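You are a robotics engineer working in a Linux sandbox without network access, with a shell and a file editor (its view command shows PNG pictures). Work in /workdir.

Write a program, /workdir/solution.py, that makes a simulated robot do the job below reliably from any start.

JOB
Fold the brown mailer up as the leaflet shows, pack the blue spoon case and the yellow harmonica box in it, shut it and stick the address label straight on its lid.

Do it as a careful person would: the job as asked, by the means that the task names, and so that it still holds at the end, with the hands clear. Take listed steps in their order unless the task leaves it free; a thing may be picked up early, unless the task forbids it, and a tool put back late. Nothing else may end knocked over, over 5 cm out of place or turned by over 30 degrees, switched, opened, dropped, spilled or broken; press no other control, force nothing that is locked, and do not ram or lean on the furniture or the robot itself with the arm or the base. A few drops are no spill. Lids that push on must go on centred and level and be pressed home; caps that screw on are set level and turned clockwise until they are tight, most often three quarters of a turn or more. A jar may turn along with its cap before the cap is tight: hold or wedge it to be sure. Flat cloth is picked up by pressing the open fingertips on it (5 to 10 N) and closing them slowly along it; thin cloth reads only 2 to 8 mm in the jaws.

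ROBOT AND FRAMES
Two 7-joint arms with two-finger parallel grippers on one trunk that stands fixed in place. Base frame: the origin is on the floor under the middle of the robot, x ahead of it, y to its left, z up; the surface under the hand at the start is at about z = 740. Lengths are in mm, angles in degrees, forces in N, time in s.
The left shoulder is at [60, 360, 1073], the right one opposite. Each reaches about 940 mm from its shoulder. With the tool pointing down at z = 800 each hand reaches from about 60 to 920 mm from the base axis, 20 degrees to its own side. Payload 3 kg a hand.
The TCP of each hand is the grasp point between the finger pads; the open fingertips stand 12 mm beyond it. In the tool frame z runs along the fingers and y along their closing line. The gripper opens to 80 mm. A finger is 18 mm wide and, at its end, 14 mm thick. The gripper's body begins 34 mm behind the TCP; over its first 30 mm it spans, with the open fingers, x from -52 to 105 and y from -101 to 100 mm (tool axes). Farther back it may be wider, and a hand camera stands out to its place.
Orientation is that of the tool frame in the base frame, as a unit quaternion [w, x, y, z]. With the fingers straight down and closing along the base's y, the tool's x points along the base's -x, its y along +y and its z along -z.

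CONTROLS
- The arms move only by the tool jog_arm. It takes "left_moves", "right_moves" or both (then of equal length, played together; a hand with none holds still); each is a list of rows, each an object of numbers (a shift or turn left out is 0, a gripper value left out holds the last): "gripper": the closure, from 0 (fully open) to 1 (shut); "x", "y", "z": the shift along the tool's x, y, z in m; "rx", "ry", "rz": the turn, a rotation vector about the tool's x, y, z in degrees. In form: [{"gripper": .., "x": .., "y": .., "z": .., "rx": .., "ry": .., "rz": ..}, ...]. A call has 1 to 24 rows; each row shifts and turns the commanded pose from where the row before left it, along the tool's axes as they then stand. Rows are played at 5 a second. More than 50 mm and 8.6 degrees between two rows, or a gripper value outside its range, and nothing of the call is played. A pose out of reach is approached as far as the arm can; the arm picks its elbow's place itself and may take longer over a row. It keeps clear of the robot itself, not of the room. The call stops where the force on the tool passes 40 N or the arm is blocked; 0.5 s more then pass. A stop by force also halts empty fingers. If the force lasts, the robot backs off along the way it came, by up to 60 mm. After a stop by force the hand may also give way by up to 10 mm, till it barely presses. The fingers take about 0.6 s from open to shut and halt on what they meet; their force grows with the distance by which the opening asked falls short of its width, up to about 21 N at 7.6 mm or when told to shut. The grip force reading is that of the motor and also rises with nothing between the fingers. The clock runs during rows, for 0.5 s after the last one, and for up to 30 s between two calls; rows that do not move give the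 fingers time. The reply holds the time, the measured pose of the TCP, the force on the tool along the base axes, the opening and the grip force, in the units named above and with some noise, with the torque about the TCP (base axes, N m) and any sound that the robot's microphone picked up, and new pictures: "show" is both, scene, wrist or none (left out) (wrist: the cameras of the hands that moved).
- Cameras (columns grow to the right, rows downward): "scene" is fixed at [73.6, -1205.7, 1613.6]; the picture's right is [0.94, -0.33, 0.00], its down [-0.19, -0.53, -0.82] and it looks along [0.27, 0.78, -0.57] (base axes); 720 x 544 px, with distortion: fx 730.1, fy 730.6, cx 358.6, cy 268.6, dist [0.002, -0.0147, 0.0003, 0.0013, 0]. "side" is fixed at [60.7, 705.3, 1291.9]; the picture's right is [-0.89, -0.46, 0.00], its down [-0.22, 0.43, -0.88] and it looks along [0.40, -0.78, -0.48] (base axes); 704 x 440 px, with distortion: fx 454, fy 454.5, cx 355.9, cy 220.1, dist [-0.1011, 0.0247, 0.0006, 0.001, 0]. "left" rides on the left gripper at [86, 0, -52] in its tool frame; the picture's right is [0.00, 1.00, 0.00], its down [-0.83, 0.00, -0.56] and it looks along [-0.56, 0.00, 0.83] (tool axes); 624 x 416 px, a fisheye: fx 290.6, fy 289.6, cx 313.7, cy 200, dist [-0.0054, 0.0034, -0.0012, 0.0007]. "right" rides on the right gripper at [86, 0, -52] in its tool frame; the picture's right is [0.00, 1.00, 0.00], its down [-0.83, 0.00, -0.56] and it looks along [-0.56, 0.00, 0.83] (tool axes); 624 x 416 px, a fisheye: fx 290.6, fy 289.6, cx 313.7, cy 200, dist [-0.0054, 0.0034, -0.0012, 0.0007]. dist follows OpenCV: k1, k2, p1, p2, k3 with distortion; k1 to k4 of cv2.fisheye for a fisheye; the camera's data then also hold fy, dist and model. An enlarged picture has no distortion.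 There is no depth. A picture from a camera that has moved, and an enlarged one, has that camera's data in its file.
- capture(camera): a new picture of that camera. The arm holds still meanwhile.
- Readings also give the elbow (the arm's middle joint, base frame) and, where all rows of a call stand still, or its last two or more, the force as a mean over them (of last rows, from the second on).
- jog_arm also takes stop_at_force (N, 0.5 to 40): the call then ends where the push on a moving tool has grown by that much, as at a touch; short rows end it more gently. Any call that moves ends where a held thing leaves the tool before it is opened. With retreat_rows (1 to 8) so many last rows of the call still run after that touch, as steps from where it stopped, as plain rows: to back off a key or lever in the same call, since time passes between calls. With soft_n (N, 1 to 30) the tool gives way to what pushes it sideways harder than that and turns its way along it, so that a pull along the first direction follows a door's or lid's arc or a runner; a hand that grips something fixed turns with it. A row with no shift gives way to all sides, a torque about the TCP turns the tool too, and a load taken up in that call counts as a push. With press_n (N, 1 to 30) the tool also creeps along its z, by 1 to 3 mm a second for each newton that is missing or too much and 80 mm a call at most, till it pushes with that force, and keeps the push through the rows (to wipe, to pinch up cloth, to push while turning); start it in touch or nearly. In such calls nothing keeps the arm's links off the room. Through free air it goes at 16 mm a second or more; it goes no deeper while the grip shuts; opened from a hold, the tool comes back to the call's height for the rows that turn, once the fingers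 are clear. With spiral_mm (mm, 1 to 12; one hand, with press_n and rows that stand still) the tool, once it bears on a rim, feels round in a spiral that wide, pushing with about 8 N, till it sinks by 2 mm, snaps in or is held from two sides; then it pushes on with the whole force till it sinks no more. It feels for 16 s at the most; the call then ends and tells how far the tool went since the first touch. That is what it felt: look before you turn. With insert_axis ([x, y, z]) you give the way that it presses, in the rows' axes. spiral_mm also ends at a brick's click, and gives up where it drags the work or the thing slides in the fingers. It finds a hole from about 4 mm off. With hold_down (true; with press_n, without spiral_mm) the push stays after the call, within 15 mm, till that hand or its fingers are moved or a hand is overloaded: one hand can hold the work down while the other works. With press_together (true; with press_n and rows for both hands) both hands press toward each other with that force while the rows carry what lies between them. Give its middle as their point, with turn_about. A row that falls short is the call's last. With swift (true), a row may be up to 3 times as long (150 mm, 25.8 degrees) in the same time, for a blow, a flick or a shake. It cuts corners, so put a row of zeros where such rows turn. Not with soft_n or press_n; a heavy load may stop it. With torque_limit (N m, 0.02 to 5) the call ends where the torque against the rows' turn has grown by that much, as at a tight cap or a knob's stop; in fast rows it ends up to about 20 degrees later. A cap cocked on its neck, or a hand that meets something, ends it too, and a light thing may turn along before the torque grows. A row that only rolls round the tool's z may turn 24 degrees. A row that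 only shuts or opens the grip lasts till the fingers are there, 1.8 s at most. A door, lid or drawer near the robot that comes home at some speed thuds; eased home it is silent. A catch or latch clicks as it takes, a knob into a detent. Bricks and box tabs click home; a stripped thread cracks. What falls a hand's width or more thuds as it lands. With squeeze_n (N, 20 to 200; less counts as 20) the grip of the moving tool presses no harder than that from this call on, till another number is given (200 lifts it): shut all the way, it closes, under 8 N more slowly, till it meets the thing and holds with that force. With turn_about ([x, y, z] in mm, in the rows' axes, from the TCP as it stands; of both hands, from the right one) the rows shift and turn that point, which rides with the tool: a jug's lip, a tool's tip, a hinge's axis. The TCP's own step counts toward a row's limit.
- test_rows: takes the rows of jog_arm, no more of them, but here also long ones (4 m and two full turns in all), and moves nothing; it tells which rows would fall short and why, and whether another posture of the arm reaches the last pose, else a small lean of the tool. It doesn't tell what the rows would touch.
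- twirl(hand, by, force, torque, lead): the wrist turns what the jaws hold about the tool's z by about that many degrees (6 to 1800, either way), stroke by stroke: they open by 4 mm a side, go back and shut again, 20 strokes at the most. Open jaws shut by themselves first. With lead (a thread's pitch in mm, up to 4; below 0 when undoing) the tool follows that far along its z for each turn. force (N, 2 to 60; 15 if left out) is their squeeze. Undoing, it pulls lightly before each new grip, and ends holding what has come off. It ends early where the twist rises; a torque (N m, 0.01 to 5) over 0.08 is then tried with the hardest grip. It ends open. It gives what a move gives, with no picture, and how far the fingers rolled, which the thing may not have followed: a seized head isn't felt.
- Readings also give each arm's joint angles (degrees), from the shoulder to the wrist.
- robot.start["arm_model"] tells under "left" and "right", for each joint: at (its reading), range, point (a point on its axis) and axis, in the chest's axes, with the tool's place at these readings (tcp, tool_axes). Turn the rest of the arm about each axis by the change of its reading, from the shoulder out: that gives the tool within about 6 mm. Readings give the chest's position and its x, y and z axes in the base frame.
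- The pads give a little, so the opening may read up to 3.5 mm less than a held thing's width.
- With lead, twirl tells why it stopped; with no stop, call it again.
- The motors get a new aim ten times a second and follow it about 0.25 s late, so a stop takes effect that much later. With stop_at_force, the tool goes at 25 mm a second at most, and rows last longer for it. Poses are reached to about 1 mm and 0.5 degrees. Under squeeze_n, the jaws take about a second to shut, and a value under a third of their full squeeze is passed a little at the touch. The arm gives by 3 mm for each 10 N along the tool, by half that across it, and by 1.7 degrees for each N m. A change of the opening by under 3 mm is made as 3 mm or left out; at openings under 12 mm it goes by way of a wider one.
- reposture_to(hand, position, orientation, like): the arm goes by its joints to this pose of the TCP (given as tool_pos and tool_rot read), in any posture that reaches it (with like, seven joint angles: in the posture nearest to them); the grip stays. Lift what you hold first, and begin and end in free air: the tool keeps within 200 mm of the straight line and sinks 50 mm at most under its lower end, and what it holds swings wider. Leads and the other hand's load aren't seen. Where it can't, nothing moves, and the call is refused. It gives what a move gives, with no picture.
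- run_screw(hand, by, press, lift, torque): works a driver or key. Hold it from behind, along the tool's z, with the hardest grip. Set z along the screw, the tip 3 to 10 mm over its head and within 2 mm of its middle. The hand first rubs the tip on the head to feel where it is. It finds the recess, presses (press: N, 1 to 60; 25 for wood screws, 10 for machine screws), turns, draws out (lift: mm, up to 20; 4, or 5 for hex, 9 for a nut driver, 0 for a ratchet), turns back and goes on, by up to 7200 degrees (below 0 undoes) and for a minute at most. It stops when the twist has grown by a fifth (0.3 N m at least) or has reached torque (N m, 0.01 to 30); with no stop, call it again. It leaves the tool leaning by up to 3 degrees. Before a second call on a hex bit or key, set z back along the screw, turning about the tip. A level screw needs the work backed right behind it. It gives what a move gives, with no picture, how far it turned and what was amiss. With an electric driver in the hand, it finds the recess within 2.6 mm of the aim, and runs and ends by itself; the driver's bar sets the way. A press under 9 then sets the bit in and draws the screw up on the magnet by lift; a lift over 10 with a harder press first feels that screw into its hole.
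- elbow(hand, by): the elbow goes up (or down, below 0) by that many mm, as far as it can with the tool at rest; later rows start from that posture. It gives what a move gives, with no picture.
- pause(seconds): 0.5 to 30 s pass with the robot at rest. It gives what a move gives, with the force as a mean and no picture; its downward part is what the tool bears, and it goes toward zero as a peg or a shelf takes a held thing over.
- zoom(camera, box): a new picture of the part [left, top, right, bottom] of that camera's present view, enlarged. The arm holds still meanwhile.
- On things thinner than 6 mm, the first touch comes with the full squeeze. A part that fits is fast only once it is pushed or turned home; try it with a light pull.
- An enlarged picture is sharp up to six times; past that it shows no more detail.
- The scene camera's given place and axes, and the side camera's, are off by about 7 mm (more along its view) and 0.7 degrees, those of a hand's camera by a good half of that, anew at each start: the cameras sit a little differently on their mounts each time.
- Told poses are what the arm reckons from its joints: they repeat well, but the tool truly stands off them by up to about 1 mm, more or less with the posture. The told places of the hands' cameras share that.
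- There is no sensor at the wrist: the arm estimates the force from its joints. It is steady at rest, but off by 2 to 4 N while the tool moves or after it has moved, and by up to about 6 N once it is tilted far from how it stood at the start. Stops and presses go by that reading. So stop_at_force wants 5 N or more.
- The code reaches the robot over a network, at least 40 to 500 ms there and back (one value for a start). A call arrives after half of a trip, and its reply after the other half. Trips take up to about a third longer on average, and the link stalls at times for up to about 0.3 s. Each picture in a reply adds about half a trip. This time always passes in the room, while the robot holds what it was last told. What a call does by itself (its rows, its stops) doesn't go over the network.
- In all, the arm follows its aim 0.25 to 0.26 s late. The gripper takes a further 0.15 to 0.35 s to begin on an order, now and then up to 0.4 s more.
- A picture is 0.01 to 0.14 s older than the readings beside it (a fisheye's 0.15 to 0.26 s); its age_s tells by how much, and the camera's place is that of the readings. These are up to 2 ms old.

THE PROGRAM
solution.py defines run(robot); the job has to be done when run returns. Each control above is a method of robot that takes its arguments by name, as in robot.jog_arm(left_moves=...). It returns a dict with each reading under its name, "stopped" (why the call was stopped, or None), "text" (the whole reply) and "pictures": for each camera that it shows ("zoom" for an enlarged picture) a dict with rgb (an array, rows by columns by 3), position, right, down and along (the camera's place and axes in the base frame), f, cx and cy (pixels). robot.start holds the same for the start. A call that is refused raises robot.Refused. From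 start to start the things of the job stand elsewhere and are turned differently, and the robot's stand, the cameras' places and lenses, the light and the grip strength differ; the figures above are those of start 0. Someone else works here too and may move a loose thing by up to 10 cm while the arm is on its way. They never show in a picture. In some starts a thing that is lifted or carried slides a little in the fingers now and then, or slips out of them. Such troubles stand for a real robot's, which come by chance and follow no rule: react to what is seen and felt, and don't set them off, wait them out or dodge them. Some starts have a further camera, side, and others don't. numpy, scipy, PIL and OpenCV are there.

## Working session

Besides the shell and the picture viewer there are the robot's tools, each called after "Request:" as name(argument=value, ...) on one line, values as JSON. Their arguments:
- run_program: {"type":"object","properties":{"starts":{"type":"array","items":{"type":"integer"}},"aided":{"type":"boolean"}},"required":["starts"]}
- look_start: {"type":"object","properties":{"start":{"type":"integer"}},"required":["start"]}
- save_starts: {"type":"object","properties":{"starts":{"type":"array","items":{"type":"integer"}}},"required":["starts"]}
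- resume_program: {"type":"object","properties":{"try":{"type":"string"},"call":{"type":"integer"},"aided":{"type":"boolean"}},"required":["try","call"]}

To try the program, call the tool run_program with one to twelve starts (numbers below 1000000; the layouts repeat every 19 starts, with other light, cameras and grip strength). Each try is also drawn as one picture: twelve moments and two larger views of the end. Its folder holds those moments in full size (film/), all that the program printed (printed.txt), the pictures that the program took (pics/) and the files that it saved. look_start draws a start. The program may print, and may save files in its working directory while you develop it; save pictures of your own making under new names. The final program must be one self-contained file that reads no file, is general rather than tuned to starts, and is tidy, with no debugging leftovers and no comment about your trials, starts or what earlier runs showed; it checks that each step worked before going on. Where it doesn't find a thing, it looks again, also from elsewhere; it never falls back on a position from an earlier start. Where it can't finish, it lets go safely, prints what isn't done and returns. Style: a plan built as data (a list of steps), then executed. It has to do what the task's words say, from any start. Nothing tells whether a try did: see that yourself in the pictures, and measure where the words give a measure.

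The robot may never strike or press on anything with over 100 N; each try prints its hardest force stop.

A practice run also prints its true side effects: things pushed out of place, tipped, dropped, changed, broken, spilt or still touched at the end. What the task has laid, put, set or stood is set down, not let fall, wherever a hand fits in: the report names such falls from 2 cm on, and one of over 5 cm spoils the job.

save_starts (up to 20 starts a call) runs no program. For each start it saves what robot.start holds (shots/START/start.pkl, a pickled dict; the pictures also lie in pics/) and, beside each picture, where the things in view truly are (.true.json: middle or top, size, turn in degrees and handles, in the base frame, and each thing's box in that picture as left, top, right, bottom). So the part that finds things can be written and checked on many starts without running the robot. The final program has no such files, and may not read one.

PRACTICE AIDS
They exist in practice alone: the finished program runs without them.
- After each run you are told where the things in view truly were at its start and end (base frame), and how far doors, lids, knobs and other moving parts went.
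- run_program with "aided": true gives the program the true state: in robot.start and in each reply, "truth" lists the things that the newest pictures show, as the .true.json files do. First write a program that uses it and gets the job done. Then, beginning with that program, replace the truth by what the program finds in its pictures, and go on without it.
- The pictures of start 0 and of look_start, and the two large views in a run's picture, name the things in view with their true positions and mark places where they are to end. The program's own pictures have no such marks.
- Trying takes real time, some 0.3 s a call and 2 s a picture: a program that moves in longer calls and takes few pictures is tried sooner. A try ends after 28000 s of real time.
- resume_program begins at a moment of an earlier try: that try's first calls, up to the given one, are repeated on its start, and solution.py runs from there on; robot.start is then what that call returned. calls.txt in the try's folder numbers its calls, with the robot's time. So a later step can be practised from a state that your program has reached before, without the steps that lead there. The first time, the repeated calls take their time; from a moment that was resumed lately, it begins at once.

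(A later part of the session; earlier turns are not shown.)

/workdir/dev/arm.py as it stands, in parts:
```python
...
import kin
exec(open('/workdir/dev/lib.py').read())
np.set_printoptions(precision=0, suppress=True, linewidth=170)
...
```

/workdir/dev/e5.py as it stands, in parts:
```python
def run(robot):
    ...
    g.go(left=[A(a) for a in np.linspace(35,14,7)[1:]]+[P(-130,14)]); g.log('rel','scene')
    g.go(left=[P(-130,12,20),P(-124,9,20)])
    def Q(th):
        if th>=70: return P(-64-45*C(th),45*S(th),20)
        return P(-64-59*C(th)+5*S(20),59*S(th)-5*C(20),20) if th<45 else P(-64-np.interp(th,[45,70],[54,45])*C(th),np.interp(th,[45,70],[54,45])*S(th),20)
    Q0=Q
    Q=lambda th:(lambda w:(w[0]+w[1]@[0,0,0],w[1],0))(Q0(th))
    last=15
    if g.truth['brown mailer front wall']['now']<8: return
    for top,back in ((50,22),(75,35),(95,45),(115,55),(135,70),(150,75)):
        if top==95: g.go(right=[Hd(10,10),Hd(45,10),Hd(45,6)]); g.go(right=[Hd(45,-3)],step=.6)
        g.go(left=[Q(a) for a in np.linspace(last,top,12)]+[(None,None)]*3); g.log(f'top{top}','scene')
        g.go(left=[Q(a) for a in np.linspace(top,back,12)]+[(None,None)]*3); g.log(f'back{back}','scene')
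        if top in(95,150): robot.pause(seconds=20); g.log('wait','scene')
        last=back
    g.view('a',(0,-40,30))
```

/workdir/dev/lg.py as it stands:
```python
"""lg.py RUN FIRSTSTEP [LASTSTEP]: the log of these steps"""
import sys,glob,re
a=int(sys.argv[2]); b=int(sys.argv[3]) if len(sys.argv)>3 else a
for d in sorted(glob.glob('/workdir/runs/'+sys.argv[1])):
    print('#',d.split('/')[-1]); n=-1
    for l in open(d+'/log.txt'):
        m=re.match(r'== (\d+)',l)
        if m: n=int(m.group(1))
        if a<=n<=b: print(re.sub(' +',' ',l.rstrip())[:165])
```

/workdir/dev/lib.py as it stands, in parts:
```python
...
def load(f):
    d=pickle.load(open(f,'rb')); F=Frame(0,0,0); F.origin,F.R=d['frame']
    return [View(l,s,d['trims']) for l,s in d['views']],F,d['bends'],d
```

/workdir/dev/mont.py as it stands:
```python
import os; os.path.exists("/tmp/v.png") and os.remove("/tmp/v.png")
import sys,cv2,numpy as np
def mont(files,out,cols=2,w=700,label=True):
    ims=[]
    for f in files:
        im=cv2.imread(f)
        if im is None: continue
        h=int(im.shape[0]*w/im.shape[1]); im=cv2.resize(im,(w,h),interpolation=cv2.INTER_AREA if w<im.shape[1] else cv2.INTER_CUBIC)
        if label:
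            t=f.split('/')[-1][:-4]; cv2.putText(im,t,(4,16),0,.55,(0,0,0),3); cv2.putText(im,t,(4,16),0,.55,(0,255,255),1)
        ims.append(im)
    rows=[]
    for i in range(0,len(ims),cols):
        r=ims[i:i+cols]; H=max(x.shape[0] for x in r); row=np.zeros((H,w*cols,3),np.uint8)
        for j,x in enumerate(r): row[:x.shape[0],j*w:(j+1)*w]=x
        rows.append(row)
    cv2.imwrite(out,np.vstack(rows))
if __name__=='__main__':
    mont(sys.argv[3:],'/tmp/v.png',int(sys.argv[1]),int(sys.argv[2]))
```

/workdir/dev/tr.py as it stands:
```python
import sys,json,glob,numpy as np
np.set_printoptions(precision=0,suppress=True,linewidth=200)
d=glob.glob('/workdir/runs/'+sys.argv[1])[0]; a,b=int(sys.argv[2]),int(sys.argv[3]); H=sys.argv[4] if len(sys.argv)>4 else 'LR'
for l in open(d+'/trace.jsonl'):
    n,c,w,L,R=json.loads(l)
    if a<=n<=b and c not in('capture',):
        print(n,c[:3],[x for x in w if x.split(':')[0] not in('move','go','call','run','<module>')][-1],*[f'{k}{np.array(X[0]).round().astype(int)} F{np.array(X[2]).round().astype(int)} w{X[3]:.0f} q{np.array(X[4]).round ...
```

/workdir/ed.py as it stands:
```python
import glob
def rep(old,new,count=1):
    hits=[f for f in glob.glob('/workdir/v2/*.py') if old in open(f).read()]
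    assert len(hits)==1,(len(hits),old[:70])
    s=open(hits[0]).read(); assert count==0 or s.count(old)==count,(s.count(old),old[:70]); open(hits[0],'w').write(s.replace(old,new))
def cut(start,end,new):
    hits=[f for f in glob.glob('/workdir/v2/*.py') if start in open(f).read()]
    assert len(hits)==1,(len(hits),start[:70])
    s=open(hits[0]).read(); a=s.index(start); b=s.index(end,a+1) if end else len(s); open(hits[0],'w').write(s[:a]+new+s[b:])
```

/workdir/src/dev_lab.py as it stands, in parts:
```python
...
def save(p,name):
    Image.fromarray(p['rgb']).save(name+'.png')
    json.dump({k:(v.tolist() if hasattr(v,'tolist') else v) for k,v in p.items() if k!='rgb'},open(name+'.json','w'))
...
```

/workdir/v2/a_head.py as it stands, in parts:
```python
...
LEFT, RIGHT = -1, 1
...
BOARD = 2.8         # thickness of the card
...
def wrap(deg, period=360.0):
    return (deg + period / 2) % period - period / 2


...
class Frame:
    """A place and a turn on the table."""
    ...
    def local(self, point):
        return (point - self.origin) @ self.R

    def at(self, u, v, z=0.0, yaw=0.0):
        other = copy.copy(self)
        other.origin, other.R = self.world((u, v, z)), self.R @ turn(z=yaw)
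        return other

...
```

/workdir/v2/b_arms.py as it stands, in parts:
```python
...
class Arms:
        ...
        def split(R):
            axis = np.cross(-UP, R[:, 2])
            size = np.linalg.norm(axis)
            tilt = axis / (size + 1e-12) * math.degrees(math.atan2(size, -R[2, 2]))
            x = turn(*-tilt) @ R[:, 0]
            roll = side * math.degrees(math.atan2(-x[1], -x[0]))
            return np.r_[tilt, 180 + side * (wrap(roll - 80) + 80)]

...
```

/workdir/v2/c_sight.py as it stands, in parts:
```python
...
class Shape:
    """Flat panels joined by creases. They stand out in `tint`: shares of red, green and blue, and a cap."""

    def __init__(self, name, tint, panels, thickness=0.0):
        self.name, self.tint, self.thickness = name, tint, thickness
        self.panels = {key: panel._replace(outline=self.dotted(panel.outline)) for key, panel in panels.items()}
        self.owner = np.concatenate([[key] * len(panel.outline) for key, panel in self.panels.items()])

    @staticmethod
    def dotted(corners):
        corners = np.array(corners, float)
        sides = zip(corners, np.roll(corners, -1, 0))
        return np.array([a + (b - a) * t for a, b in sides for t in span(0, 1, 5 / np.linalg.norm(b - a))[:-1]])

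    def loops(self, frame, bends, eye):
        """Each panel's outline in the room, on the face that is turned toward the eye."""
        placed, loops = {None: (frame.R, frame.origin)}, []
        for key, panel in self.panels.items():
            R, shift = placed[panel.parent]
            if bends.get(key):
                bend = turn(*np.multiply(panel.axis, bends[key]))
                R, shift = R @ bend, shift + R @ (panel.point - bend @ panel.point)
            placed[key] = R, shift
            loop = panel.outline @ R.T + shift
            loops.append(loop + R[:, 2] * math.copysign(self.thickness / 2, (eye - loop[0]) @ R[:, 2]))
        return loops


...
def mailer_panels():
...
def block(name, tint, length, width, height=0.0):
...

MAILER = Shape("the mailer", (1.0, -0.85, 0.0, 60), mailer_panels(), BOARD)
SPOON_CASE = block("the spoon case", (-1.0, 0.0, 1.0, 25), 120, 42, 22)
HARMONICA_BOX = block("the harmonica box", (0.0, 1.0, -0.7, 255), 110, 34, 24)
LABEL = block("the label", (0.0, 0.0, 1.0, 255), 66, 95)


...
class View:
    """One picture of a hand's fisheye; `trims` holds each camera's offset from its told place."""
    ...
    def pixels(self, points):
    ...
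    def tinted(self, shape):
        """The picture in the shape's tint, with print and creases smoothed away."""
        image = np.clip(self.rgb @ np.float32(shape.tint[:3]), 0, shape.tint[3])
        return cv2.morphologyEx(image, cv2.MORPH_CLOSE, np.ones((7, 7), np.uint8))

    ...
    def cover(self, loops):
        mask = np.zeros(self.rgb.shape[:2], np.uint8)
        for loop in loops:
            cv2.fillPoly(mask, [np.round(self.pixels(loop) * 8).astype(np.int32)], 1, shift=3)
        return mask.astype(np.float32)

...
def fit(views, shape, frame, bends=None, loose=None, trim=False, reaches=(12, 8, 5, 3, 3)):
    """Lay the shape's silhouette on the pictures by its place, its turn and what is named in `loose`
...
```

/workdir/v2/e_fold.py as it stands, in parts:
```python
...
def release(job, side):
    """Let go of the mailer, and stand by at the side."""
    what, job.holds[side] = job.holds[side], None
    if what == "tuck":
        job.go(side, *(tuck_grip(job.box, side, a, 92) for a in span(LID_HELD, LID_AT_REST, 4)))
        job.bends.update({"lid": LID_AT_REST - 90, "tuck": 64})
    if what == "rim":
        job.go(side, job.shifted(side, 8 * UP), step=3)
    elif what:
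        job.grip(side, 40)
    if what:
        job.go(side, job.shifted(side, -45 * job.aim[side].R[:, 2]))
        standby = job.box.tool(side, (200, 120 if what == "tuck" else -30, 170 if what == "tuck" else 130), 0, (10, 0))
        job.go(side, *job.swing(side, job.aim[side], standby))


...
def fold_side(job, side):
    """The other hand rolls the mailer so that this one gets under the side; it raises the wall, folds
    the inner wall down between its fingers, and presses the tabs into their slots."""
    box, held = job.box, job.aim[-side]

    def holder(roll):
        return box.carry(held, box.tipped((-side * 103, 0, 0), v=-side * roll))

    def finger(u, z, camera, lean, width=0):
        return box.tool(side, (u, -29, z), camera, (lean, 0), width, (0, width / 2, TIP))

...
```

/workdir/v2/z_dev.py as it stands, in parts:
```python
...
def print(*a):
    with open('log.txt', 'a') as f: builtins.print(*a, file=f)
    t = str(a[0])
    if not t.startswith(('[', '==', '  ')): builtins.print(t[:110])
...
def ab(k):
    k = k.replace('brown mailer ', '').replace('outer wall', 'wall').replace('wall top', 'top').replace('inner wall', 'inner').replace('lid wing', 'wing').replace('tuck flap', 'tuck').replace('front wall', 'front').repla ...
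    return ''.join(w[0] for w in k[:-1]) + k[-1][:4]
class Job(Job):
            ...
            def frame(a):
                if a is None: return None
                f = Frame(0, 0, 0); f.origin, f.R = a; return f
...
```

```bash
cd /workdir; python3 dev/lg.py '085*' 2 4 | grep -v "site\|pinch\|shows\|load\|down\|held" | sed 's/ q[-0-9,]*//g' | cut -c1-135; python3 dev/lg.py '085*' 7 8 | grep  "#\|z[0-9]\|TEXT\|seated\|shows\|righted\|\] shut" | sed 's/ q[-0-9,]*//g; s/[LR]([^)]*)F([^)]*)w3 //' | cut -c1-120 | head -60
```

```text
# 085_start38
== 2 raise the front wall (call 49, 65 s)
[67] lift L(1 -112 49)F(0 -11 3)w0 R(0 36 18)F(0 5 11)w60 box(0 8 1|1|0) fron=38
[72] over L(2 -33 29)F(-4 -2 22)w0 R(1 35 18)F(3 4 13)w60 box(2 8 1|1|0) rfear=-47 fron=152 lfear=-47
[82] look sup 0.92 moved(1 7|0.9) fron~83 lfear~-24 rfear~-24 | box(1 -0 1|-0|0) rfear=-22 fron=86 lfear=-22
== 3 crease the back wall (call 82, 121 s)
[91] look sup 0.70 moved(-1 -1|-0.6) | box(1 -1 2|1|0)
[100] lifted L(-75 48 144)F(-3 -1 -0)w3 R(65 89 18)F(3 -1 13)w34 box(0 37 60|-0|65) fron=81 back=64
[108] look sup 0.71 moved(-1 0|0.3) back~26 | box(2 0 2|0|0) fron=90 back=27
== 4 raise the back wall (call 108, 164 s)
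[119] under L(-45 -9 17)F(-4 -1 13)w70 R(86 260 53)F(2 3 2)w0 box(2 0 1|0|0) fron=86
[123] over L(-44 -9 17)F(-1 2 14)w70 R(74 -9 196)F(2 5 3)w0 box(1 0 1|1|0) back=112 tuck=-6 lid=7
[132] look sup 0.69 moved(-0 0|0.7) back~59 lid~2 | box(1 -0 1|1|0) back=59 tuck=-0 lid=1
# 085_start41
== 2 raise the front wall (call 43, 66 s)
[61] lift L(0 -112 51)F(0 -10 3)w0 R(-1 36 18)F(-1 8 11)w60 box(-0 6 1|0|0) fron=39
[66] over L(2 -33 28)F(-2 -1 23)w0 R(-1 36 18)F(2 7 12)w60 box(-0 8 1|0|0) lfear=-54 fron=154 rfear=-54
[76] look sup 0.93 moved(-0 6|0.1) fron~85 lfear~-27 rfear~-27 | box(0 -0 1|0|0) lfear=-25 fron=87 rfear=-25
== 3 crease the back wall (call 76, 126 s)
[84] look sup 0.71 moved(1 -1|-0.6) | box(0 -1 2|1|0)
[93] lifted L(-77 48 144)F(-4 1 -2)w3 R(66 90 18)F(1 -2 13)w34 box(-0 38 60|-0|64) back=64 fron=82
[100] look sup 0.70 moved(-0 -1|0.1) back~28 lid~-1 | box(1 -0 2|1|0) back=27 fron=90
== 4 raise the back wall (call 100, 168 s)
[111] under L(-46 -10 18)F(-1 -0 16)w69 R(87 262 54)F(1 -2 0)w0 box(1 -0 1|1|0) fron=87
 TEXT[113] the left wrist leant on something, up to 9 N
 TEXT[114] the left wrist leant on something, up to 9 N
[115] over L(-44 -10 17)F(-0 2 14)w70 R(74 -8 196)F(1 5 2)w0 box(2 -1 1|-2|0) lid=6 back=111 tuck=-8
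 TEXT[116] the left wrist leant on something, up to 5 N
[123] look sup 0.68 moved(1 -1|-2.8) back~58 lid~2 | box(0 -0 1|1|0) lid=1 back=59 tuck=-0
# 085_start38
[189] righted R(75 -63 49)F(-1 2 1)w3 box(0 1 2|0|0) back=90
 TEXT[204] stopped in row 13 (right hand): the held thing left the tool; the commanded pose is now the measured one
[212] shut R(101 -29 35)F(3 -2 1)w10 box(-0 3 3|1|1) rinne=109 rtop=70
 TEXT[213] heard: click, click
[214] z11 R(100 -29 32)F(5 -7 26)w9 box(-1 4 2|1|0) rinne=100 rtop=80
[216] seated R(99 -28 28)F(2 -3 19)w17 box(2 3 2|2|0) rinne=87 rtop=92
 shows right wall 0.40 of 1168
 TEXT[248] stopped in row 4 (left hand): the held thing left the tool; the commanded pose is now the measured one
[250] shut L(-100 -29 35)F(-4 2 -2)w5 box(-3 2 3|-1|1)
[252] z11 L(-100 -28 27)F(-5 1 8)w5 box(-3 1 2|-1|0) lfear=96
[254] z7 L(-100 -28 23)F(-5 1 8)w5 box(-2 1 2|-1|0)
[256] z3 L(-100 -27 22)F(-4 -2 14)w5 box(-2 1 2|-2|0)
[258] z0 L(-99 -27 22)F(-6 -1 21)w5 box(-2 1 2|-2|0)
[260] seated L(-100 -28 22)F(-2 0 4)w16 box(-3 1 2|-1|0)
[264] shut L(-101 -30 35)F(-4 1 -2)w5 box(-4 2 4|-1|1) lfear=95
[266] z11 L(-101 -28 25)F(-3 1 5)w5 box(-3 1 2|-1|0)
[268] z7 L(-100 -28 23)F(-4 1 8)w5 box(-3 1 2|-2|0)
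[270] z3 L(-100 -28 22)F(-6 -1 17)w5 box(-3 1 2|-2|0)
[272] z0 L(-100 -28 22)F(-6 -2 24)w5 box(-3 1 2|-2|0)
[274] seated L(-100 -28 23)F(-2 2 5)w16 box(-3 1 2|-2|0)
[278] shut L(-102 -29 35)F(-4 -0 -4)w5 box(-4 2 4|-1|1) lfear=95
[280] z11 L(-101 -28 24)F(-2 -0 3)w5 box(-3 2 2|-2|0)
[282] z7 L(-101 -29 23)F(-3 -2 7)w5 box(-3 1 1|-1|0)
[284] z3 L(-101 -29 22)F(-6 -3 17)w5 box(-3 1 2|-2|0)
[286] z0 L(-101 -28 22)F(-6 -2 23)w5 box(-3 1 2|-2|0)
[288] seated L(-101 -29 22)F(-1 -0 5)w16 box(-3 1 2|-2|0)
[329] shut L(-100 -29 35)F(0 1 -4)w9 box(-1 -3 2|1|0) linne=110 ltop=70
 TEXT[330] heard: click, click
[331] z11 L(-99 -28 33)F(-6 -9 24)w9 box(-0 -3 1|1|0) linne=100 ltop=80
 TEXT[332] stopped in row 2 (left hand): the force on the tool passed its limit at 40 N (the readings are from after the
[368] shut L(-100 -29 35)F(-1 -0 -2)w9 box(-1 -3 3|0|0) linne=91
[370] z11 L(-99 -29 33)F(-6 -5 22)w9 box(0 -3 1|0|0)
[372] z7 L(-99 -28 32)F(-7 -7 29)w9 box(0 -3 2|0|0)
[374] z3 L(-99 -27 28)F(-7 -5 28)w9 box(0 -3 2|0|0) linne=89 ltop=92
[376] z0 L(-99 -27 28)F(-9 -7 34)w9 box(0 -3 2|0|0)
[378] seated L(-99 -27 28)F(-1 0 13)w16 box(0 -3 1|0|0)
[382] shut L(-101 -30 35)F(-0 1 -5)w9 box(-2 -3 3|0|1)
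[384] z11 L(-100 -29 32)F(-3 -6 18)w9 box(0 -3 1|0|0)
[386] z7 L(-99 -29 32)F(-5 -8 28)w9 box(0 -3 1|0|0)
[388] z3 L(-99 -28 28)F(-6 -7 30)w9 box(0 -3 1|0|0)
[390] seated L(-99 -28 28)F(-1 -2 16)w16 box(0 -3 1|0|0) linne=87 ltop=92
[394] shut L(-101 -30 35)F(1 0 -3)w9 box(-2 -3 3|0|1)
[396] z11 L(-100 -28 33)F(-1 -3 20)w9 box(0 -3 1|0|0)
[398] z7 L(-100 -28 32)F(-3 -6 29)w9 box(0 -3 1|0|0)
[400] z3 L(-100 -27 29)F(-3 -7 31)w9 box(0 -3 1|0|0) ltop=93
[402] seated L(-100 -28 28)F(2 -2 16)w16 box(0 -3 1|0|0) linne=86
# 085_start41
[178] righted L(-101 22 38)F(0 -0 2)w2 box(0 1 2|1|0) back=90
[200] shut L(-100 24 38)F(2 -0 2)w2 R(100 -29 36)F(1 -0 -2)w9 box(-0 1 3|0|0) rinne=110 rtop=70
 TEXT[201] heard: click, click
[202] z11 L(-101 24 38)F(-0 3 1)w2 R(99 -28 33)F(5 -8 23)w9 box(-0 1 2|0|0) rinne=100 rtop=80
[204] seated L(-100 23 38)F(1 1 2)w2 R(98 -27 28)F(2 -5 17)w16 box(1 1 1|0|0) rinne=88 rtop=91
 shows right wall 0.54 of 1384
 TEXT[230] stopped in row 13 (left hand): the held thing left the tool; the commanded pose is now the measured one
[238] shut L(-102 -29 34)F(-2 2 -1)w9 box(-1 -1 2|-1|0) linne=109 ltop=71
 TEXT[239] heard: click, click
[240] z11 L(-101 -28 33)F(-8 -5 27)w9 box(0 0 2|-1|0) linne=100 ltop=80
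[242] seated L(-99 -28 27)F(-1 -1 19)w16 box(-2 -1 2|-1|0) linne=87 ltop=92
 shows left wall 0.58 of 1426
```

```bash
cd /workdir && python3 dev/lg.py '085_start38' 7 8 | grep -v "z[0-9]\|seated\|260\|250" | sed 's/ q[-0-9,]*//g' | cut -c1-150 | sed -n '2,34p' | grep -v "shut\|shows"; python3 dev/tr.py 085_start38 330 333 L
```

```text
== 7 fold the right side (call 184, 315 s)
[189] righted L(-100 24 39)F(0 -1 -1)w3 R(75 -63 49)F(-1 2 1)w3 box(0 1 2|0|0) back=90
[195] look sup 0.52 moved(-1 1|0.4) back~88 lid~8 | box(2 0 2|-0|0) fron=86
[198] rolled L(-115 23 38)F(-4 -0 1)w3 R(256 -29 103)F(1 1 0)w0 box(-6 2 43|2|23) lwall=22
[202] open L(-99 23 39)F(-0 1 -1)w3 R(111 -30 91)F(1 1 4)w60 box(5 5 1|3|0) rinne=14 rtop=30 rwall=90 lbear=87 lwall=8
 TEXT[204] stopped in row 13 (right hand): the held thing left the tool; the commanded pose is now the measured one
[206] 240 L(-101 24 39)F(-4 2 -1)w3 R(90 -29 31)F(3 -1 6)w36 box(1 3 1|2|0) rinne=48 rtop=99
 TEXT[213] heard: click, click
[223] look sup 0.39 moved(-1 5|2.3) | box(3 -1 2|-1|0)
== 8 fold the left side (call 223, 375 s)
[227] pinch L(-98 22 38)F(-1 1 0)w3 R(76 -63 48)F(1 0 0)w3 box(4 1 2|0|0) fron=89
[233] look sup 0.47 moved(8 2|1.1) | box(-3 -1 2|-1|0)
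[236] rolled L(-256 -29 102)F(-1 0 0)w0 R(88 -67 59)F(1 2 1)w3 box(12 -2 8|-1|4)
[240] open L(-112 -28 89)F(-3 1 1)w60 R(67 -63 56)F(4 -0 18)w3 box(-4 2 2|-1|1)
[243] 240 L(-90 -28 31)F(-2 1 -0)w36 R(66 -63 56)F(3 -1 20)w3 box(-5 2 2|-1|1)
 TEXT[248] stopped in row 4 (left hand): the held thing left the tool; the commanded pose is now the measured one
[295] look sup 0.42 moved(-3 4|-1.3) | box(-1 -2 2|1|0) lfear=89
fold the left side: the left side has not latched
 at ['fold_second_side:947', 'fold_side:932', 'require:41']
[296] FAILED L(-137 21 242)F(-0 2 -1)w80 R(72 -66 56)F(-0 1 0)w3 box(0 -3 2|1|0)
[305] look sup 0.39 moved(-5 -2|0.6) | box(5 -2 1|0|0)
[309] pinch L(-134 29 242)F(-0 0 0)w80 R(77 -65 48)F(-0 -1 2)w3 box(3 -2 2|0|0)
[313] look sup 0.42 moved(4 2|-0.4) | box(-0 -3 1|1|0)
[316] rolled L(-255 -28 101)F(-2 1 -1)w0 R(95 -66 56)F(0 2 2)w3 box(9 -3 43|1|24)
[320] open L(-111 -29 89)F(-2 0 3)w60 R(74 -66 48)F(1 1 2)w3 box(-0 -3 2|1|0) linne=13 ltop=28 lwall=90
[323] 240 L(-88 -28 31)F(0 1 1)w36 R(74 -66 48)F(0 -0 2)w3 box(-1 -3 2|1|0) linne=47 ltop=99
 TEXT[330] heard: click, click
 TEXT[332] stopped in row 2 (left hand): the force on the tool passed its limit at 40 N (the readings are from after the stop); the commanded pose is 
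330 jog fold_side:919 L[509 93 773] F[-9 6 24] w9 q[50 30 -17 130 23 21 17]
332 jog fold_side:923 L[508 93 768] F[0 1 3] w19 q[50 31 -17 130 23 21 17]
```

```bash
cd /workdir && python3 dev/mont.py 2 620 runs/085_start38/fit195r.jpg runs/085_start38/fit223r.jpg runs/085_start38/fit233l.jpg runs/085_start38/fit305l.jpg
```

```text
(no output)
```

View /tmp/v.png

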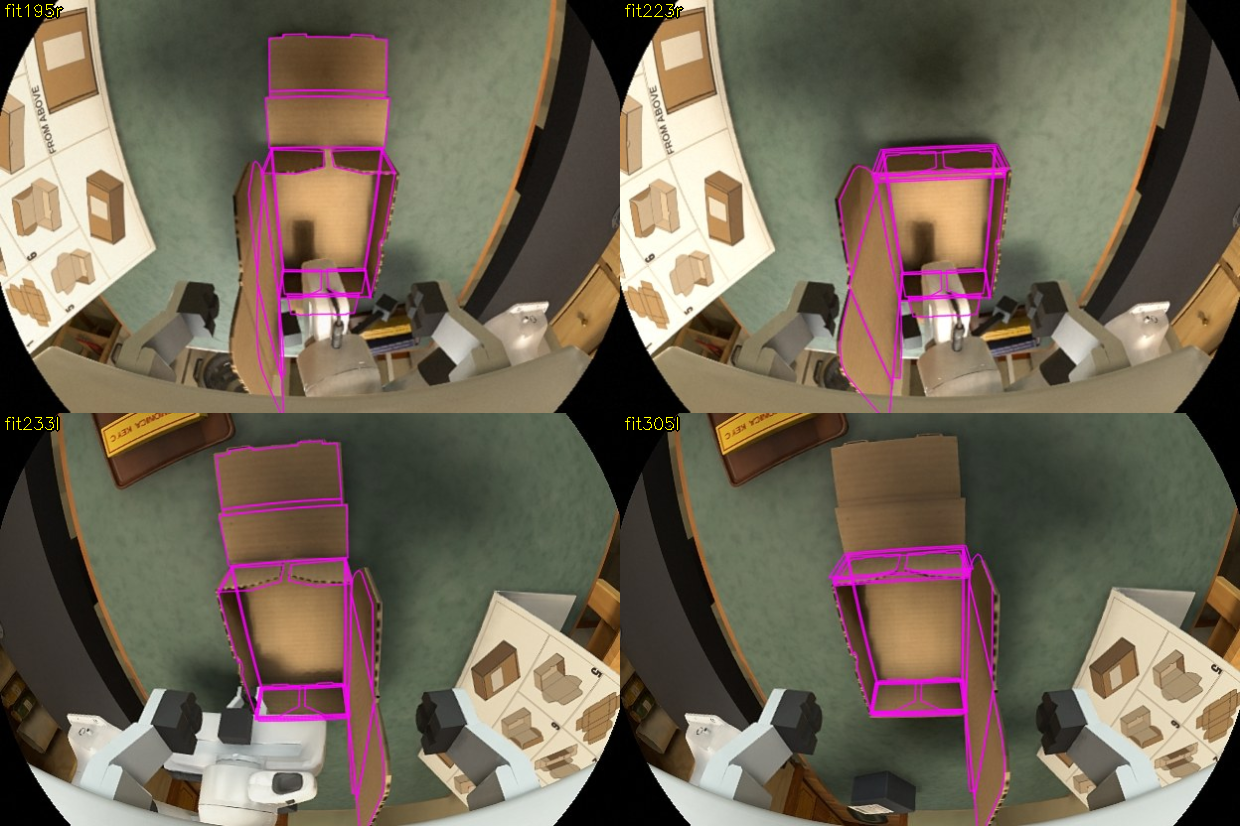

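```bash
cd /workdir && cat dev/lib.py; ls runs/*/fit*.pkl | wc -l; cat > dev/bench.py <<'E'
"""bench.py variant...: refit saved looks from the true place plus an offset"""
import sys; A=sys.argv[1:]; __name__='x'
exec(open('/workdir/dev/lib.py').read())
np.set_printoptions(precision=1,suppress=True,linewidth=170)
KEY={k:'brown mailer '+k.replace('wall','outer wall').replace('top','wall top').replace('inner','inner wall').replace('wing','lid wing').replace('tuck','tuck flap') for k in MAILER.panels}
KEY.update(front='brown mailer front wall',back='brown mailer back wall')
def cases(pat):
    for f in sorted(glob.glob(pat)):
        d=pickle.load(open(f,'rb')); n=int(f[-7:-4]); t=d['truth'].get('brown mailer')
        if d.get('shape')!='the mailer' or not t or t['n']<n-1 or t['tilt']>1: continue
        b=dict(d['bends'])
        if any(abs(d['truth'][KEY[k]]['now']-b.get(k,0))>14 for k in MAILER.panels if KEY[k] in d['truth'] and d['truth'][KEY[k]]['n']>=n-1): continue
        for k in ('back','lid'):
            if KEY[k] in d['truth']: b[k]=round(d['truth'][KEY[k]]['now'])
        stage='flat' if b['front']<30 else 'front' if b['back']<40 else 'back' if b['right wall']<45 and b['back']<80 else 'side' if b['lid']>-20 and b['lid']<30 else 'open' if b['lid']<0 else 'shut'
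        yield f,d,Frame(*t['centre'][:2],t['yaw']),b,stage
def variant(name):
    def tinted(self,shape):
        if name=='old': image=np.clip(self.rgb@np.float32(shape.tint[:3]),0,shape.tint[3])
        else:
            c,cap=map(float,name.split(',')); image=np.clip(self.rgb@np.float32(shape.tint[:3])/(self.rgb[...,1]+c)*(150+c),0,cap)
        return cv2.morphologyEx(image,cv2.MORPH_CLOSE,np.ones((7,7),np.uint8))
    if name!='now': View.tinted=tinted
if A:
  C=list(cases('/workdir/runs/0[78]*/fit*.pkl')); C=[c for i,c in enumerate(C) if c[4] in('side','open','shut') or i%4==0]
  for name in A:
    variant(name); rng=np.random.default_rng(0); R={}
    for f,d,T,b,stage in C:
        views=[View(l,s,d['trims']) for l,s in d['views']]
        r=fit(views,MAILER,T.at(*rng.normal(0,3,2),0,rng.normal()),b,{'back':8,'lid':3} if stage in('front','back') else {'lid':8,'tuck':12} if stage=='open' else {'lid':3} if stage=='side' else {})
        R.setdefault(stage,[]).append([*T.local(r.frame.origin)[:2],wrap(r.frame.yaw-T.yaw),r.support['all']])
    print(name)
    for s,e in R.items(): e=np.array(e); print('  ',s,len(e),'rms',np.sqrt((e[:,:3]**2).mean(0)),'max',np.abs(e[:,:3]).max(0),'sup %.2f min %.2f'%(e[:,3].mean(),e[:,3].min()))
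E
time (python3 dev/bench.py old 40,45 > /tmp/b1 & python3 dev/bench.py 15,45 40,35 > /tmp/b2; wait; cat /tmp/b1 /tmp/b2)
```

```text
import glob,pickle,sys
exec(''.join(open(f).read() for f in sorted(glob.glob('/workdir/v2/[a-y]_*.py'))))
np.set_printoptions(precision=2, suppress=True, linewidth=170)
def load(f):
    d=pickle.load(open(f,'rb')); F=Frame(0,0,0); F.origin,F.R=d['frame']
    return [View(l,s,d['trims']) for l,s in d['views']],F,d['bends'],d
211
old
   flat 12 rms [0.5 0.4 0.4] max [0.9 0.7 0.6] sup 0.94 min 0.87
   front 10 rms [0.9 0.4 0.4] max [1.7 0.6 0.6] sup 0.80 min 0.67
   back 7 rms [0.8 0.6 0.5] max [1.7 0.9 0.7] sup 0.63 min 0.58
   side 28 rms [2.2 1.1 0.4] max [6.4 2.6 0.8] sup 0.54 min 0.37
   open 10 rms [0.8 2.2 0.5] max [1.7 2.9 0.8] sup 0.62 min 0.57
   shut 3 rms [0.4 0.8 0.1] max [0.6 1.  0.2] sup 0.62 min 0.61
40,45
   flat 12 rms [0.5 0.3 0.4] max [1.1 0.7 0.6] sup 0.93 min 0.87
   front 10 rms [0.8 0.4 0.3] max [1.2 0.7 0.5] sup 0.77 min 0.62
   back 7 rms [0.6 1.1 0.4] max [1.3 2.4 0.7] sup 0.61 min 0.52
   side 28 rms [1.4 1.5 0.7] max [3.2 4.8 1.9] sup 0.54 min 0.35
   open 10 rms [1.  2.2 0.6] max [1.6 2.8 1. ] sup 0.61 min 0.52
   shut 3 rms [1.7 1.4 0.1] max [2.8 1.5 0.1] sup 0.52 min 0.51
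15,45
   flat 12 rms [0.5 0.3 0.4] max [1.2 0.6 0.6] sup 0.92 min 0.86
   front 10 rms [0.8 0.5 0.3] max [1.5 0.8 0.5] sup 0.76 min 0.63
   back 7 rms [0.6 1.1 0.4] max [1.1 2.2 0.7] sup 0.61 min 0.51
   side 28 rms [1.4 1.2 0.8] max [2.5 3.1 1.9] sup 0.53 min 0.35
   open 10 rms [0.9 2.3 0.6] max [1.4 3.  0.9] sup 0.59 min 0.50
   shut 3 rms [1.3 1.3 0.1] max [1.9 1.7 0.1] sup 0.52 min 0.48
40,35
   flat 12 rms [0.5 0.3 0.4] max [1.1 0.7 0.6] sup 0.90 min 0.80
   front 10 rms [0.8 0.4 0.3] max [1.3 0.6 0.5] sup 0.74 min 0.59
   back 7 rms [0.6 1.1 0.4] max [1.3 2.3 0.7] sup 0.56 min 0.46
   side 28 rms [1.5 1.6 0.5] max [2.9 4.5 1.3] sup 0.48 min 0.30
   open 10 rms [1.  2.5 0.6] max [1.4 3.2 1. ] sup 0.53 min 0.47
   shut 3 rms [1.6 1.  0.2] max [1.9 1.4 0.4] sup 0.40 min 0.37
real	0m28.986s
user	0m53.395s
sys	0m0.887s
```

```bash
cd /workdir && (python3 dev/bench.py 100,55 40,60 > /tmp/b1 & python3 dev/bench.py 15,60 60,80 > /tmp/b2; wait; cat /tmp/b1 /tmp/b2 | grep -v "flat\|front")
```

```text
100,55
   back 7 rms [0.6 0.7 0.4] max [1.4 1.2 0.7] sup 0.65 min 0.55
   side 28 rms [1.5 1.  0.5] max [3.3 2.6 1.2] sup 0.58 min 0.37
   open 10 rms [1.  2.  0.5] max [1.9 2.7 0.9] sup 0.64 min 0.59
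   shut 3 rms [1.6 1.6 0.1] max [2.8 1.7 0.1] sup 0.63 min 0.62
40,60
   back 7 rms [0.5 1.  0.4] max [1.1 2.1 0.7] sup 0.66 min 0.56
   side 28 rms [1.3 1.1 0.5] max [2.7 3.  1.1] sup 0.59 min 0.36
   open 10 rms [0.9 1.9 0.5] max [1.8 2.4 0.9] sup 0.66 min 0.62
   shut 3 rms [0.6 1.6 0.1] max [0.9 1.7 0.1] sup 0.67 min 0.65
15,60
   back 7 rms [0.5 1.4 0.5] max [1.  3.  0.7] sup 0.66 min 0.54
   side 28 rms [1.2 1.1 0.5] max [2.4 3.1 1. ] sup 0.59 min 0.36
   open 10 rms [0.8 1.8 0.5] max [1.4 2.4 0.9] sup 0.67 min 0.62
   shut 3 rms [0.5 1.8 0.1] max [0.7 1.9 0.1] sup 0.66 min 0.62
60,80
   back 7 rms [0.5 0.6 0.4] max [1.2 1.  0.7] sup 0.66 min 0.55
   side 28 rms [1.7 1.  0.5] max [5.9 2.6 1.1] sup 0.60 min 0.37
   open 10 rms [1.  1.8 0.6] max [1.8 2.3 0.9] sup 0.63 min 0.57
   shut 3 rms [1.3 1.5 0.1] max [2.2 1.6 0.1] sup 0.72 min 0.71
```

```bash
cd /workdir && for d in runs/08[45]*; do echo $d $(stat -c %y $d/state1.pkl | cut -c12-19) $(stat -c %y $d/log.txt | cut -c12-19) $(stat -c %y $d/film.png | cut -c12-19) $(tail -1 $d/calls.txt); done; ls -la --time-style=full-iso runs/085_start38/pics | awk 'NR%25==4{print $7,$9}' | cut -c1-8,19-
```

```text
runs/084_start38 06:34:40 06:43:10 00:00:00 218 330.4 s jog_arm
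runs/084_start39 06:34:35 06:38:23 00:00:00 123 178.7 s jog_arm
runs/084_start40 06:34:43 07:10:26 00:00:00 521 1014.5 s jog_arm
runs/084_start41 06:34:40 06:38:19 00:00:00 113 178.6 s jog_arm
runs/085_start38 07:21:30 07:48:20 00:00:00 413 618.1 s jog_arm
runs/085_start41 07:21:37 07:40:00 00:00:00 249 449.1 s capture
00:00:00 000_left.json
00:00:00 040_left.png
00:00:00 149_scene.json
00:00:00 228_right.png
00:00:00 277_scene.json
00:00:00 302_scene.png
00:00:00 338_left.json
00:00:00 379_right.png
00:00:00 416_scene.json
00:00:00 445_left.png
```

```bash
cd /workdir && python3 - <<'E'
exec(open('/workdir/ed.py').read())
rep('''    """Flat panels joined by creases. They stand out in `tint`: shares of red, green and blue, and a cap."""

    def __init__(self, name, tint, panels, thickness=0.0):
        self.name, self.tint, self.thickness = name, tint, thickness''','''    """Flat panels joined by creases. They stand out in `tint`."""

    def __init__(self, name, tint, panels, thickness=0.0):
        self.name, self.tint, self.thickness = name, tint, thickness''')
rep('''MAILER = Shape("the mailer", (1.0, -0.85, 0.0, 60), mailer_panels(), BOARD)
SPOON_CASE = block("the spoon case", (-1.0, 0.0, 1.0, 25), 120, 42, 22)
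HARMONICA_BOX = block("the harmonica box", (0.0, 1.0, -0.7, 255), 110, 34, 24)
LABEL = block("the label", (0.0, 0.0, 1.0, 255), 66, 95)
''','''def brown(red, green, blue):
    return np.clip(190 * (red - 0.85 * green) / (green + 40), 0, 60)


def navy(red, green, blue):
    return np.clip(blue - red, 0, 25)


def yellow(red, green, blue):
    return np.maximum(green - 0.7 * blue, 0)


def white(red, green, blue):
    return blue


MAILER = Shape("the mailer", brown, mailer_panels(), BOARD)
SPOON_CASE = block("the spoon case", navy, 120, 42, 22)
HARMONICA_BOX = block("the harmonica box", yellow, 110, 34, 24)
LABEL = block("the label", white, 66, 95)
''')
rep('''        image = np.clip(self.rgb @ np.float32(shape.tint[:3]), 0, shape.tint[3])
        return cv2.morphologyEx(image, cv2.MORPH_CLOSE, np.ones((7, 7), np.uint8))''','''        return cv2.morphologyEx(shape.tint(*cv2.split(self.rgb)), cv2.MORPH_CLOSE, np.ones((7, 7), np.uint8))''')
E
cat > /tmp/g.py <<'E'
__name__='x'
exec(open('/workdir/dev/lib.py').read())
from PIL import Image
TR={'the spoon case': 'blue spoon case', 'the harmonica box': 'yellow harmonica box', 'the label': 'address label'}
tiles=[]
for r in sorted(glob.glob('/workdir/runs/08[34]*'))[:4]+sorted(glob.glob('/workdir/runs/072*'))[:3]:
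    f=sorted(glob.glob(r+'/fit*.pkl'))
    if not f: continue
    views,F,b,d=load(f[0])
    if 'blue spoon case' not in d['truth']: continue
    t=d['truth']['blue spoon case']; t2=d['truth']['yellow harmonica box']; P=(np.array(t['centre'])+t2['centre'])/2
    v=min(views,key=lambda v:np.linalg.norm(v.eye-P)); c=v.pixels(P).astype(int)
    im=Image.fromarray(np.uint8(v.lens['rgb'])).crop((c[0]-70,c[1]-70,c[0]+70,c[1]+70)).resize((280,280),Image.LANCZOS); tiles.append(np.array(im))
    out=[]
    for k in ('blue spoon case','yellow harmonica box'):
        t=d['truth'][k]; T=Frame(*t['centre'][:2],t['yaw'],5); sh=SPOON_CASE if k[0]=='b' else HARMONICA_BOX
        m=v.cover(sh.loops(T,{},v.eye)[:1])>0; out.append(np.median(v.rgb[m],0).round())
    print(r[-11:],len(views),out)
Image.fromarray(np.hstack(tiles)).save('/tmp/v.png')
E
python3 /tmp/g.py; ls shots | wc -l
```

```text
083_start38 2 [array([nan, nan, nan], dtype=float32), array([nan, nan, nan], dtype=float32)]
083_start39 2 [array([nan, nan, nan], dtype=float32), array([nan, nan, nan], dtype=float32)]
083_start40 2 [array([nan, nan, nan], dtype=float32), array([nan, nan, nan], dtype=float32)]
083_start41 2 [array([nan, nan, nan], dtype=float32), array([nan, nan, nan], dtype=float32)]
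072_start19 2 [array([nan, nan, nan], dtype=float32), array([nan, nan, nan], dtype=float32)]
072_start23 2 [array([nan, nan, nan], dtype=float32), array([nan, nan, nan], dtype=float32)]
072_start29 2 [array([nan, nan, nan], dtype=float32), array([234., 185., 116.], dtype=float32)]
19
numpy/_core/fromnumeric.py:3860: RuntimeWarning: Mean of empty slice.
  return _methods._mean(a, axis=axis, dtype=dtype,
numpy/_core/_methods.py:136: RuntimeWarning: invalid value encountered in divide
  ret = um.true_divide(
```

View /tmp/v.png

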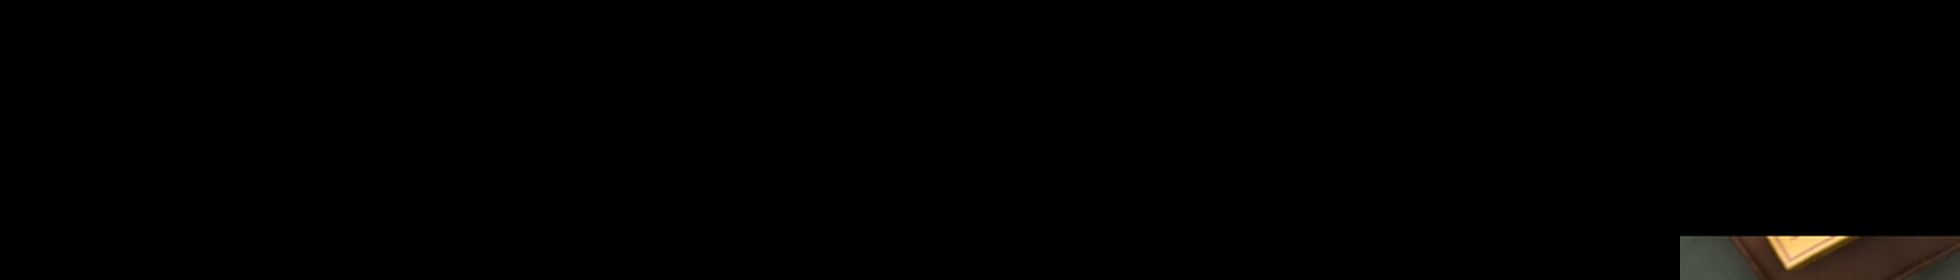

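```bash
cd /workdir && grep -h "\] the \(spoon\|harm\|label\)" runs/083*/printed.txt runs/08[45]*/log.txt runs/072*/printed.txt | sed 's/ tilt 0//' | cut -c5-60 | paste - - - | sed 's/the //g'; cat > dev/goods.py <<'E'
"""goods.py RUNGLOB: candidate scores and supports of the goods in the survey pictures"""
import sys,json; A=sys.argv[1:]; __name__='x'
exec(open('/workdir/dev/lib.py').read())
from PIL import Image
TR={'the spoon case': 'blue spoon case', 'the harmonica box': 'yellow harmonica box', 'the label': 'address label'}
def pics(r,trims,a=1,b=14):
    out=[]
    for f in sorted(glob.glob(r+'/pics/*.png')):
        n,c=f.split('/')[-1][:-4].split('_')
        if c in('left','right') and a<=int(n)<=b:
            j=json.load(open(f[:-3]+'json')); j['rgb']=np.array(Image.open(f).convert('RGB')); out.append(View(j,LEFT if c=='left' else RIGHT,trims))
    return out
def survey_of(r):
    st=pickle.load(open(r+'/state1.pkl','rb')); return pics(r,st['trims'],1,st['n']),st
E
cat > /tmp/g.py <<'E'
exec(open('/workdir/dev/goods.py').read())
tiles=[]
for r in sorted(glob.glob('/workdir/runs/084*'))+sorted(glob.glob('/workdir/runs/072*'))[:3]:
    views,st=survey_of(r); T=st['truth']
    t=T['blue spoon case']; t2=T['yellow harmonica box']; P=(np.array(t['centre'])+t2['centre'])/2
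    v=min(views,key=lambda v:np.linalg.norm(v.pixels(P)-(312,200))); c=v.pixels(P).astype(int)
    im=Image.fromarray(np.uint8(v.lens['rgb'])).crop((c[0]-70,c[1]-70,c[0]+70,c[1]+70)).resize((210,210),Image.LANCZOS); tiles.append(np.array(im))
    out=[]
    for k in ('blue spoon case','yellow harmonica box'):
        t=T[k]; F=Frame(*t['centre'][:2],t['yaw'],5); sh=SPOON_CASE if k[0]=='b' else HARMONICA_BOX
        m=v.cover(sh.loops(F,{},v.eye)[:1])>0; out.append(np.median(v.rgb[m],0).round())
    print(r[-11:],len(views),*out,t['centre'])
Image.fromarray(np.hstack(tiles)).save('/tmp/v.png')
E
python3 /tmp/g.py
```

```text
 spoon case off (-2.0 -0.0 11.0|0.2)	 harmonica box off (0.8 2.1 12.0|0.1)	 label off (-2.2 0.1 0.0|0.4)
 spoon case off (0.1 1.7 11.0|-0.4)	 harmonica box off (0.1 1.2 12.0|-0.4)	 label off (1.7 -0.8 0.0|0.9)
 spoon case off (-0.4 0.5 11.0|0.5)	 harmonica box off (-1.3 -0.7 12.0|0.7)	 label off (-1.1 -0.7 0.0|0.8)
 spoon case off (-1.2 1.9 11.0|0.2)	 harmonica box off (-3.6 -2.3 12.0|0.1)	 label off (-0.5 -1.7 0.0|0.8)
 spoon case off (-2.1 0.3 11.0|0.3)	 harmonica box off (0.5 2.2 12.0|0.2)	 label off (-1.8 0.4 0.0|0.4)
 spoon case off (0.0 1.6 11.0|-0.5)	 harmonica box off (-0.0 1.2 12.0|-0.4)	 label off (1.5 -0.9 0.0|0.9)
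 spoon case off (0.1 0.2 11.0|0.8)	 harmonica box off (-1.3 -0.7 12.0|0.7)	 label off (-1.1 -0.7 0.0|0.8)
] spoon case off (0.2 1.0 11.0|-0.2)	] spoon case off (-0.9 8.9 14.0|0.0)	] spoon case off (-0.4 38.9 14.0|0.0)
] harmonica box off (-0.4 0.7 12.0|0.9)	] harmonica box off (-0.1 -18.1 15.0|0.1)	 spoon case off (-1.2 2.2 11.0|0.1)
 harmonica box off (-3.8 -2.4 12.0|0.2)	 label off (-0.2 -2.0 0.0|0.8)	 spoon case off (-1.8 -0.1 11.0|0.1)
 harmonica box off (0.7 2.0 12.0|0.3)	 label off (-1.7 0.2 0.0|0.4)	 spoon case off (-1.2 2.4 11.0|-0.0)
 harmonica box off (-4.1 -2.2 12.0|0.2)	 label off (-0.3 -1.9 0.0|0.8)	 spoon case off (-1.6 1.4 11.0|0.2)
 harmonica box off (1.1 -0.5 12.0|0.3)	 label off (-1.0 1.6 0.0|0.4)	 spoon case off (1.1 1.7 11.0|0.4)
 harmonica box off (0.5 2.2 12.0|0.2)	 label off (-741.7 42.9 0.0|-3.8)	 spoon case off (-0.8 -0.9 11.0|0.1)
 harmonica box off (0.8 -2.8 12.0|0.4)	 label off (4.0 -0.9 0.0|0.2)	
084_start38 4 [ 87.  80. 128.] [247. 225. 163.] [376.0, 217.0, 757.0]
084_start39 4 [114. 115. 177.] [249. 235. 116.] [489.0, 296.0, 757.0]
084_start40 4 [ 84.  93. 154.] [236. 207. 119.] [458.0, 311.0, 757.0]
084_start41 4 [100. 102. 148.] [237. 200. 110.] [442.0, 389.0, 757.0]
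072_start19 4 [ 85.  78. 125.] [236. 202. 134.] [376.0, 217.0, 757.0]
072_start23 4 [ 79.  83. 114.] [239. 197.  84.] [473.0, 253.0, 757.0]
072_start29 4 [104. 103. 143.] [249. 211.  91.] [429.0, 317.0, 757.0]
```

View /tmp/v.png

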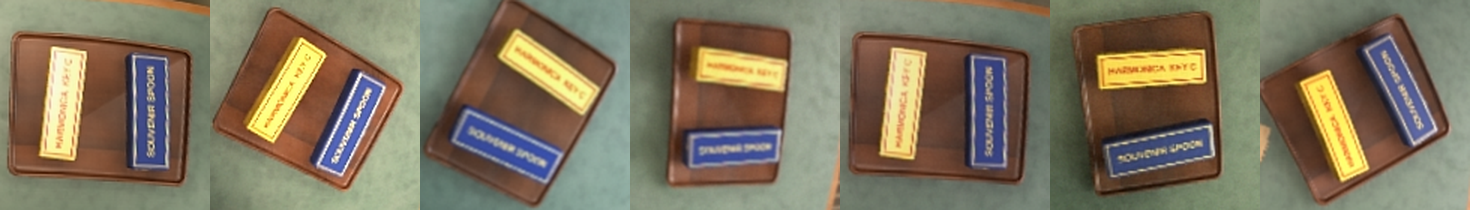

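```bash
cd /workdir && python3 - <<'E'
import pickle,glob
last=None
for f in sorted(glob.glob('runs/085_start38/fit*.pkl')):
    t=pickle.load(open(f,'rb'))['truth']; s=t.get('sold tray'); 
    if s and (s['centre'],s['yaw'])!=last: last=(s['centre'],s['yaw']); print(f[-7:-4],s['n'],last,t['brown mailer']['centre'],t['brown mailer']['yaw'])
E
grep -n "site\|==" runs/085_start38/log.txt | sed -n '1,16p' | cut -c1-70
```

```text
015 5 ([378.0, 261.0, 745.0], 178.0) [456.0, -198.0, 741.0] -41.0
168 160 ([391.0, 302.0, 745.0], -165.0) [529.0, -5.0, 742.0] -90.0
1:== 0 survey the table (call 0, 0 s)
7:== 1 lay the blank square (call 15, 18 s)
8:      site [424. -76.] blocked 0
12:== 2 raise the front wall (call 49, 65 s)
18:== 3 crease the back wall (call 82, 121 s)
19:      site [424. -76.] blocked 0
26:== 4 raise the back wall (call 108, 164 s)
27:      site [424. -76.] blocked 0
31:== 5 turn in the right ears (call 132, 214 s)
32:      site [528.  -4.] blocked 2
40:== 6 turn in the left ears (call 157, 264 s)
41:      site [528.  -4.] blocked 2
49:== 7 fold the right side (call 184, 315 s)
64:== 8 fold the left side (call 223, 375 s)
```

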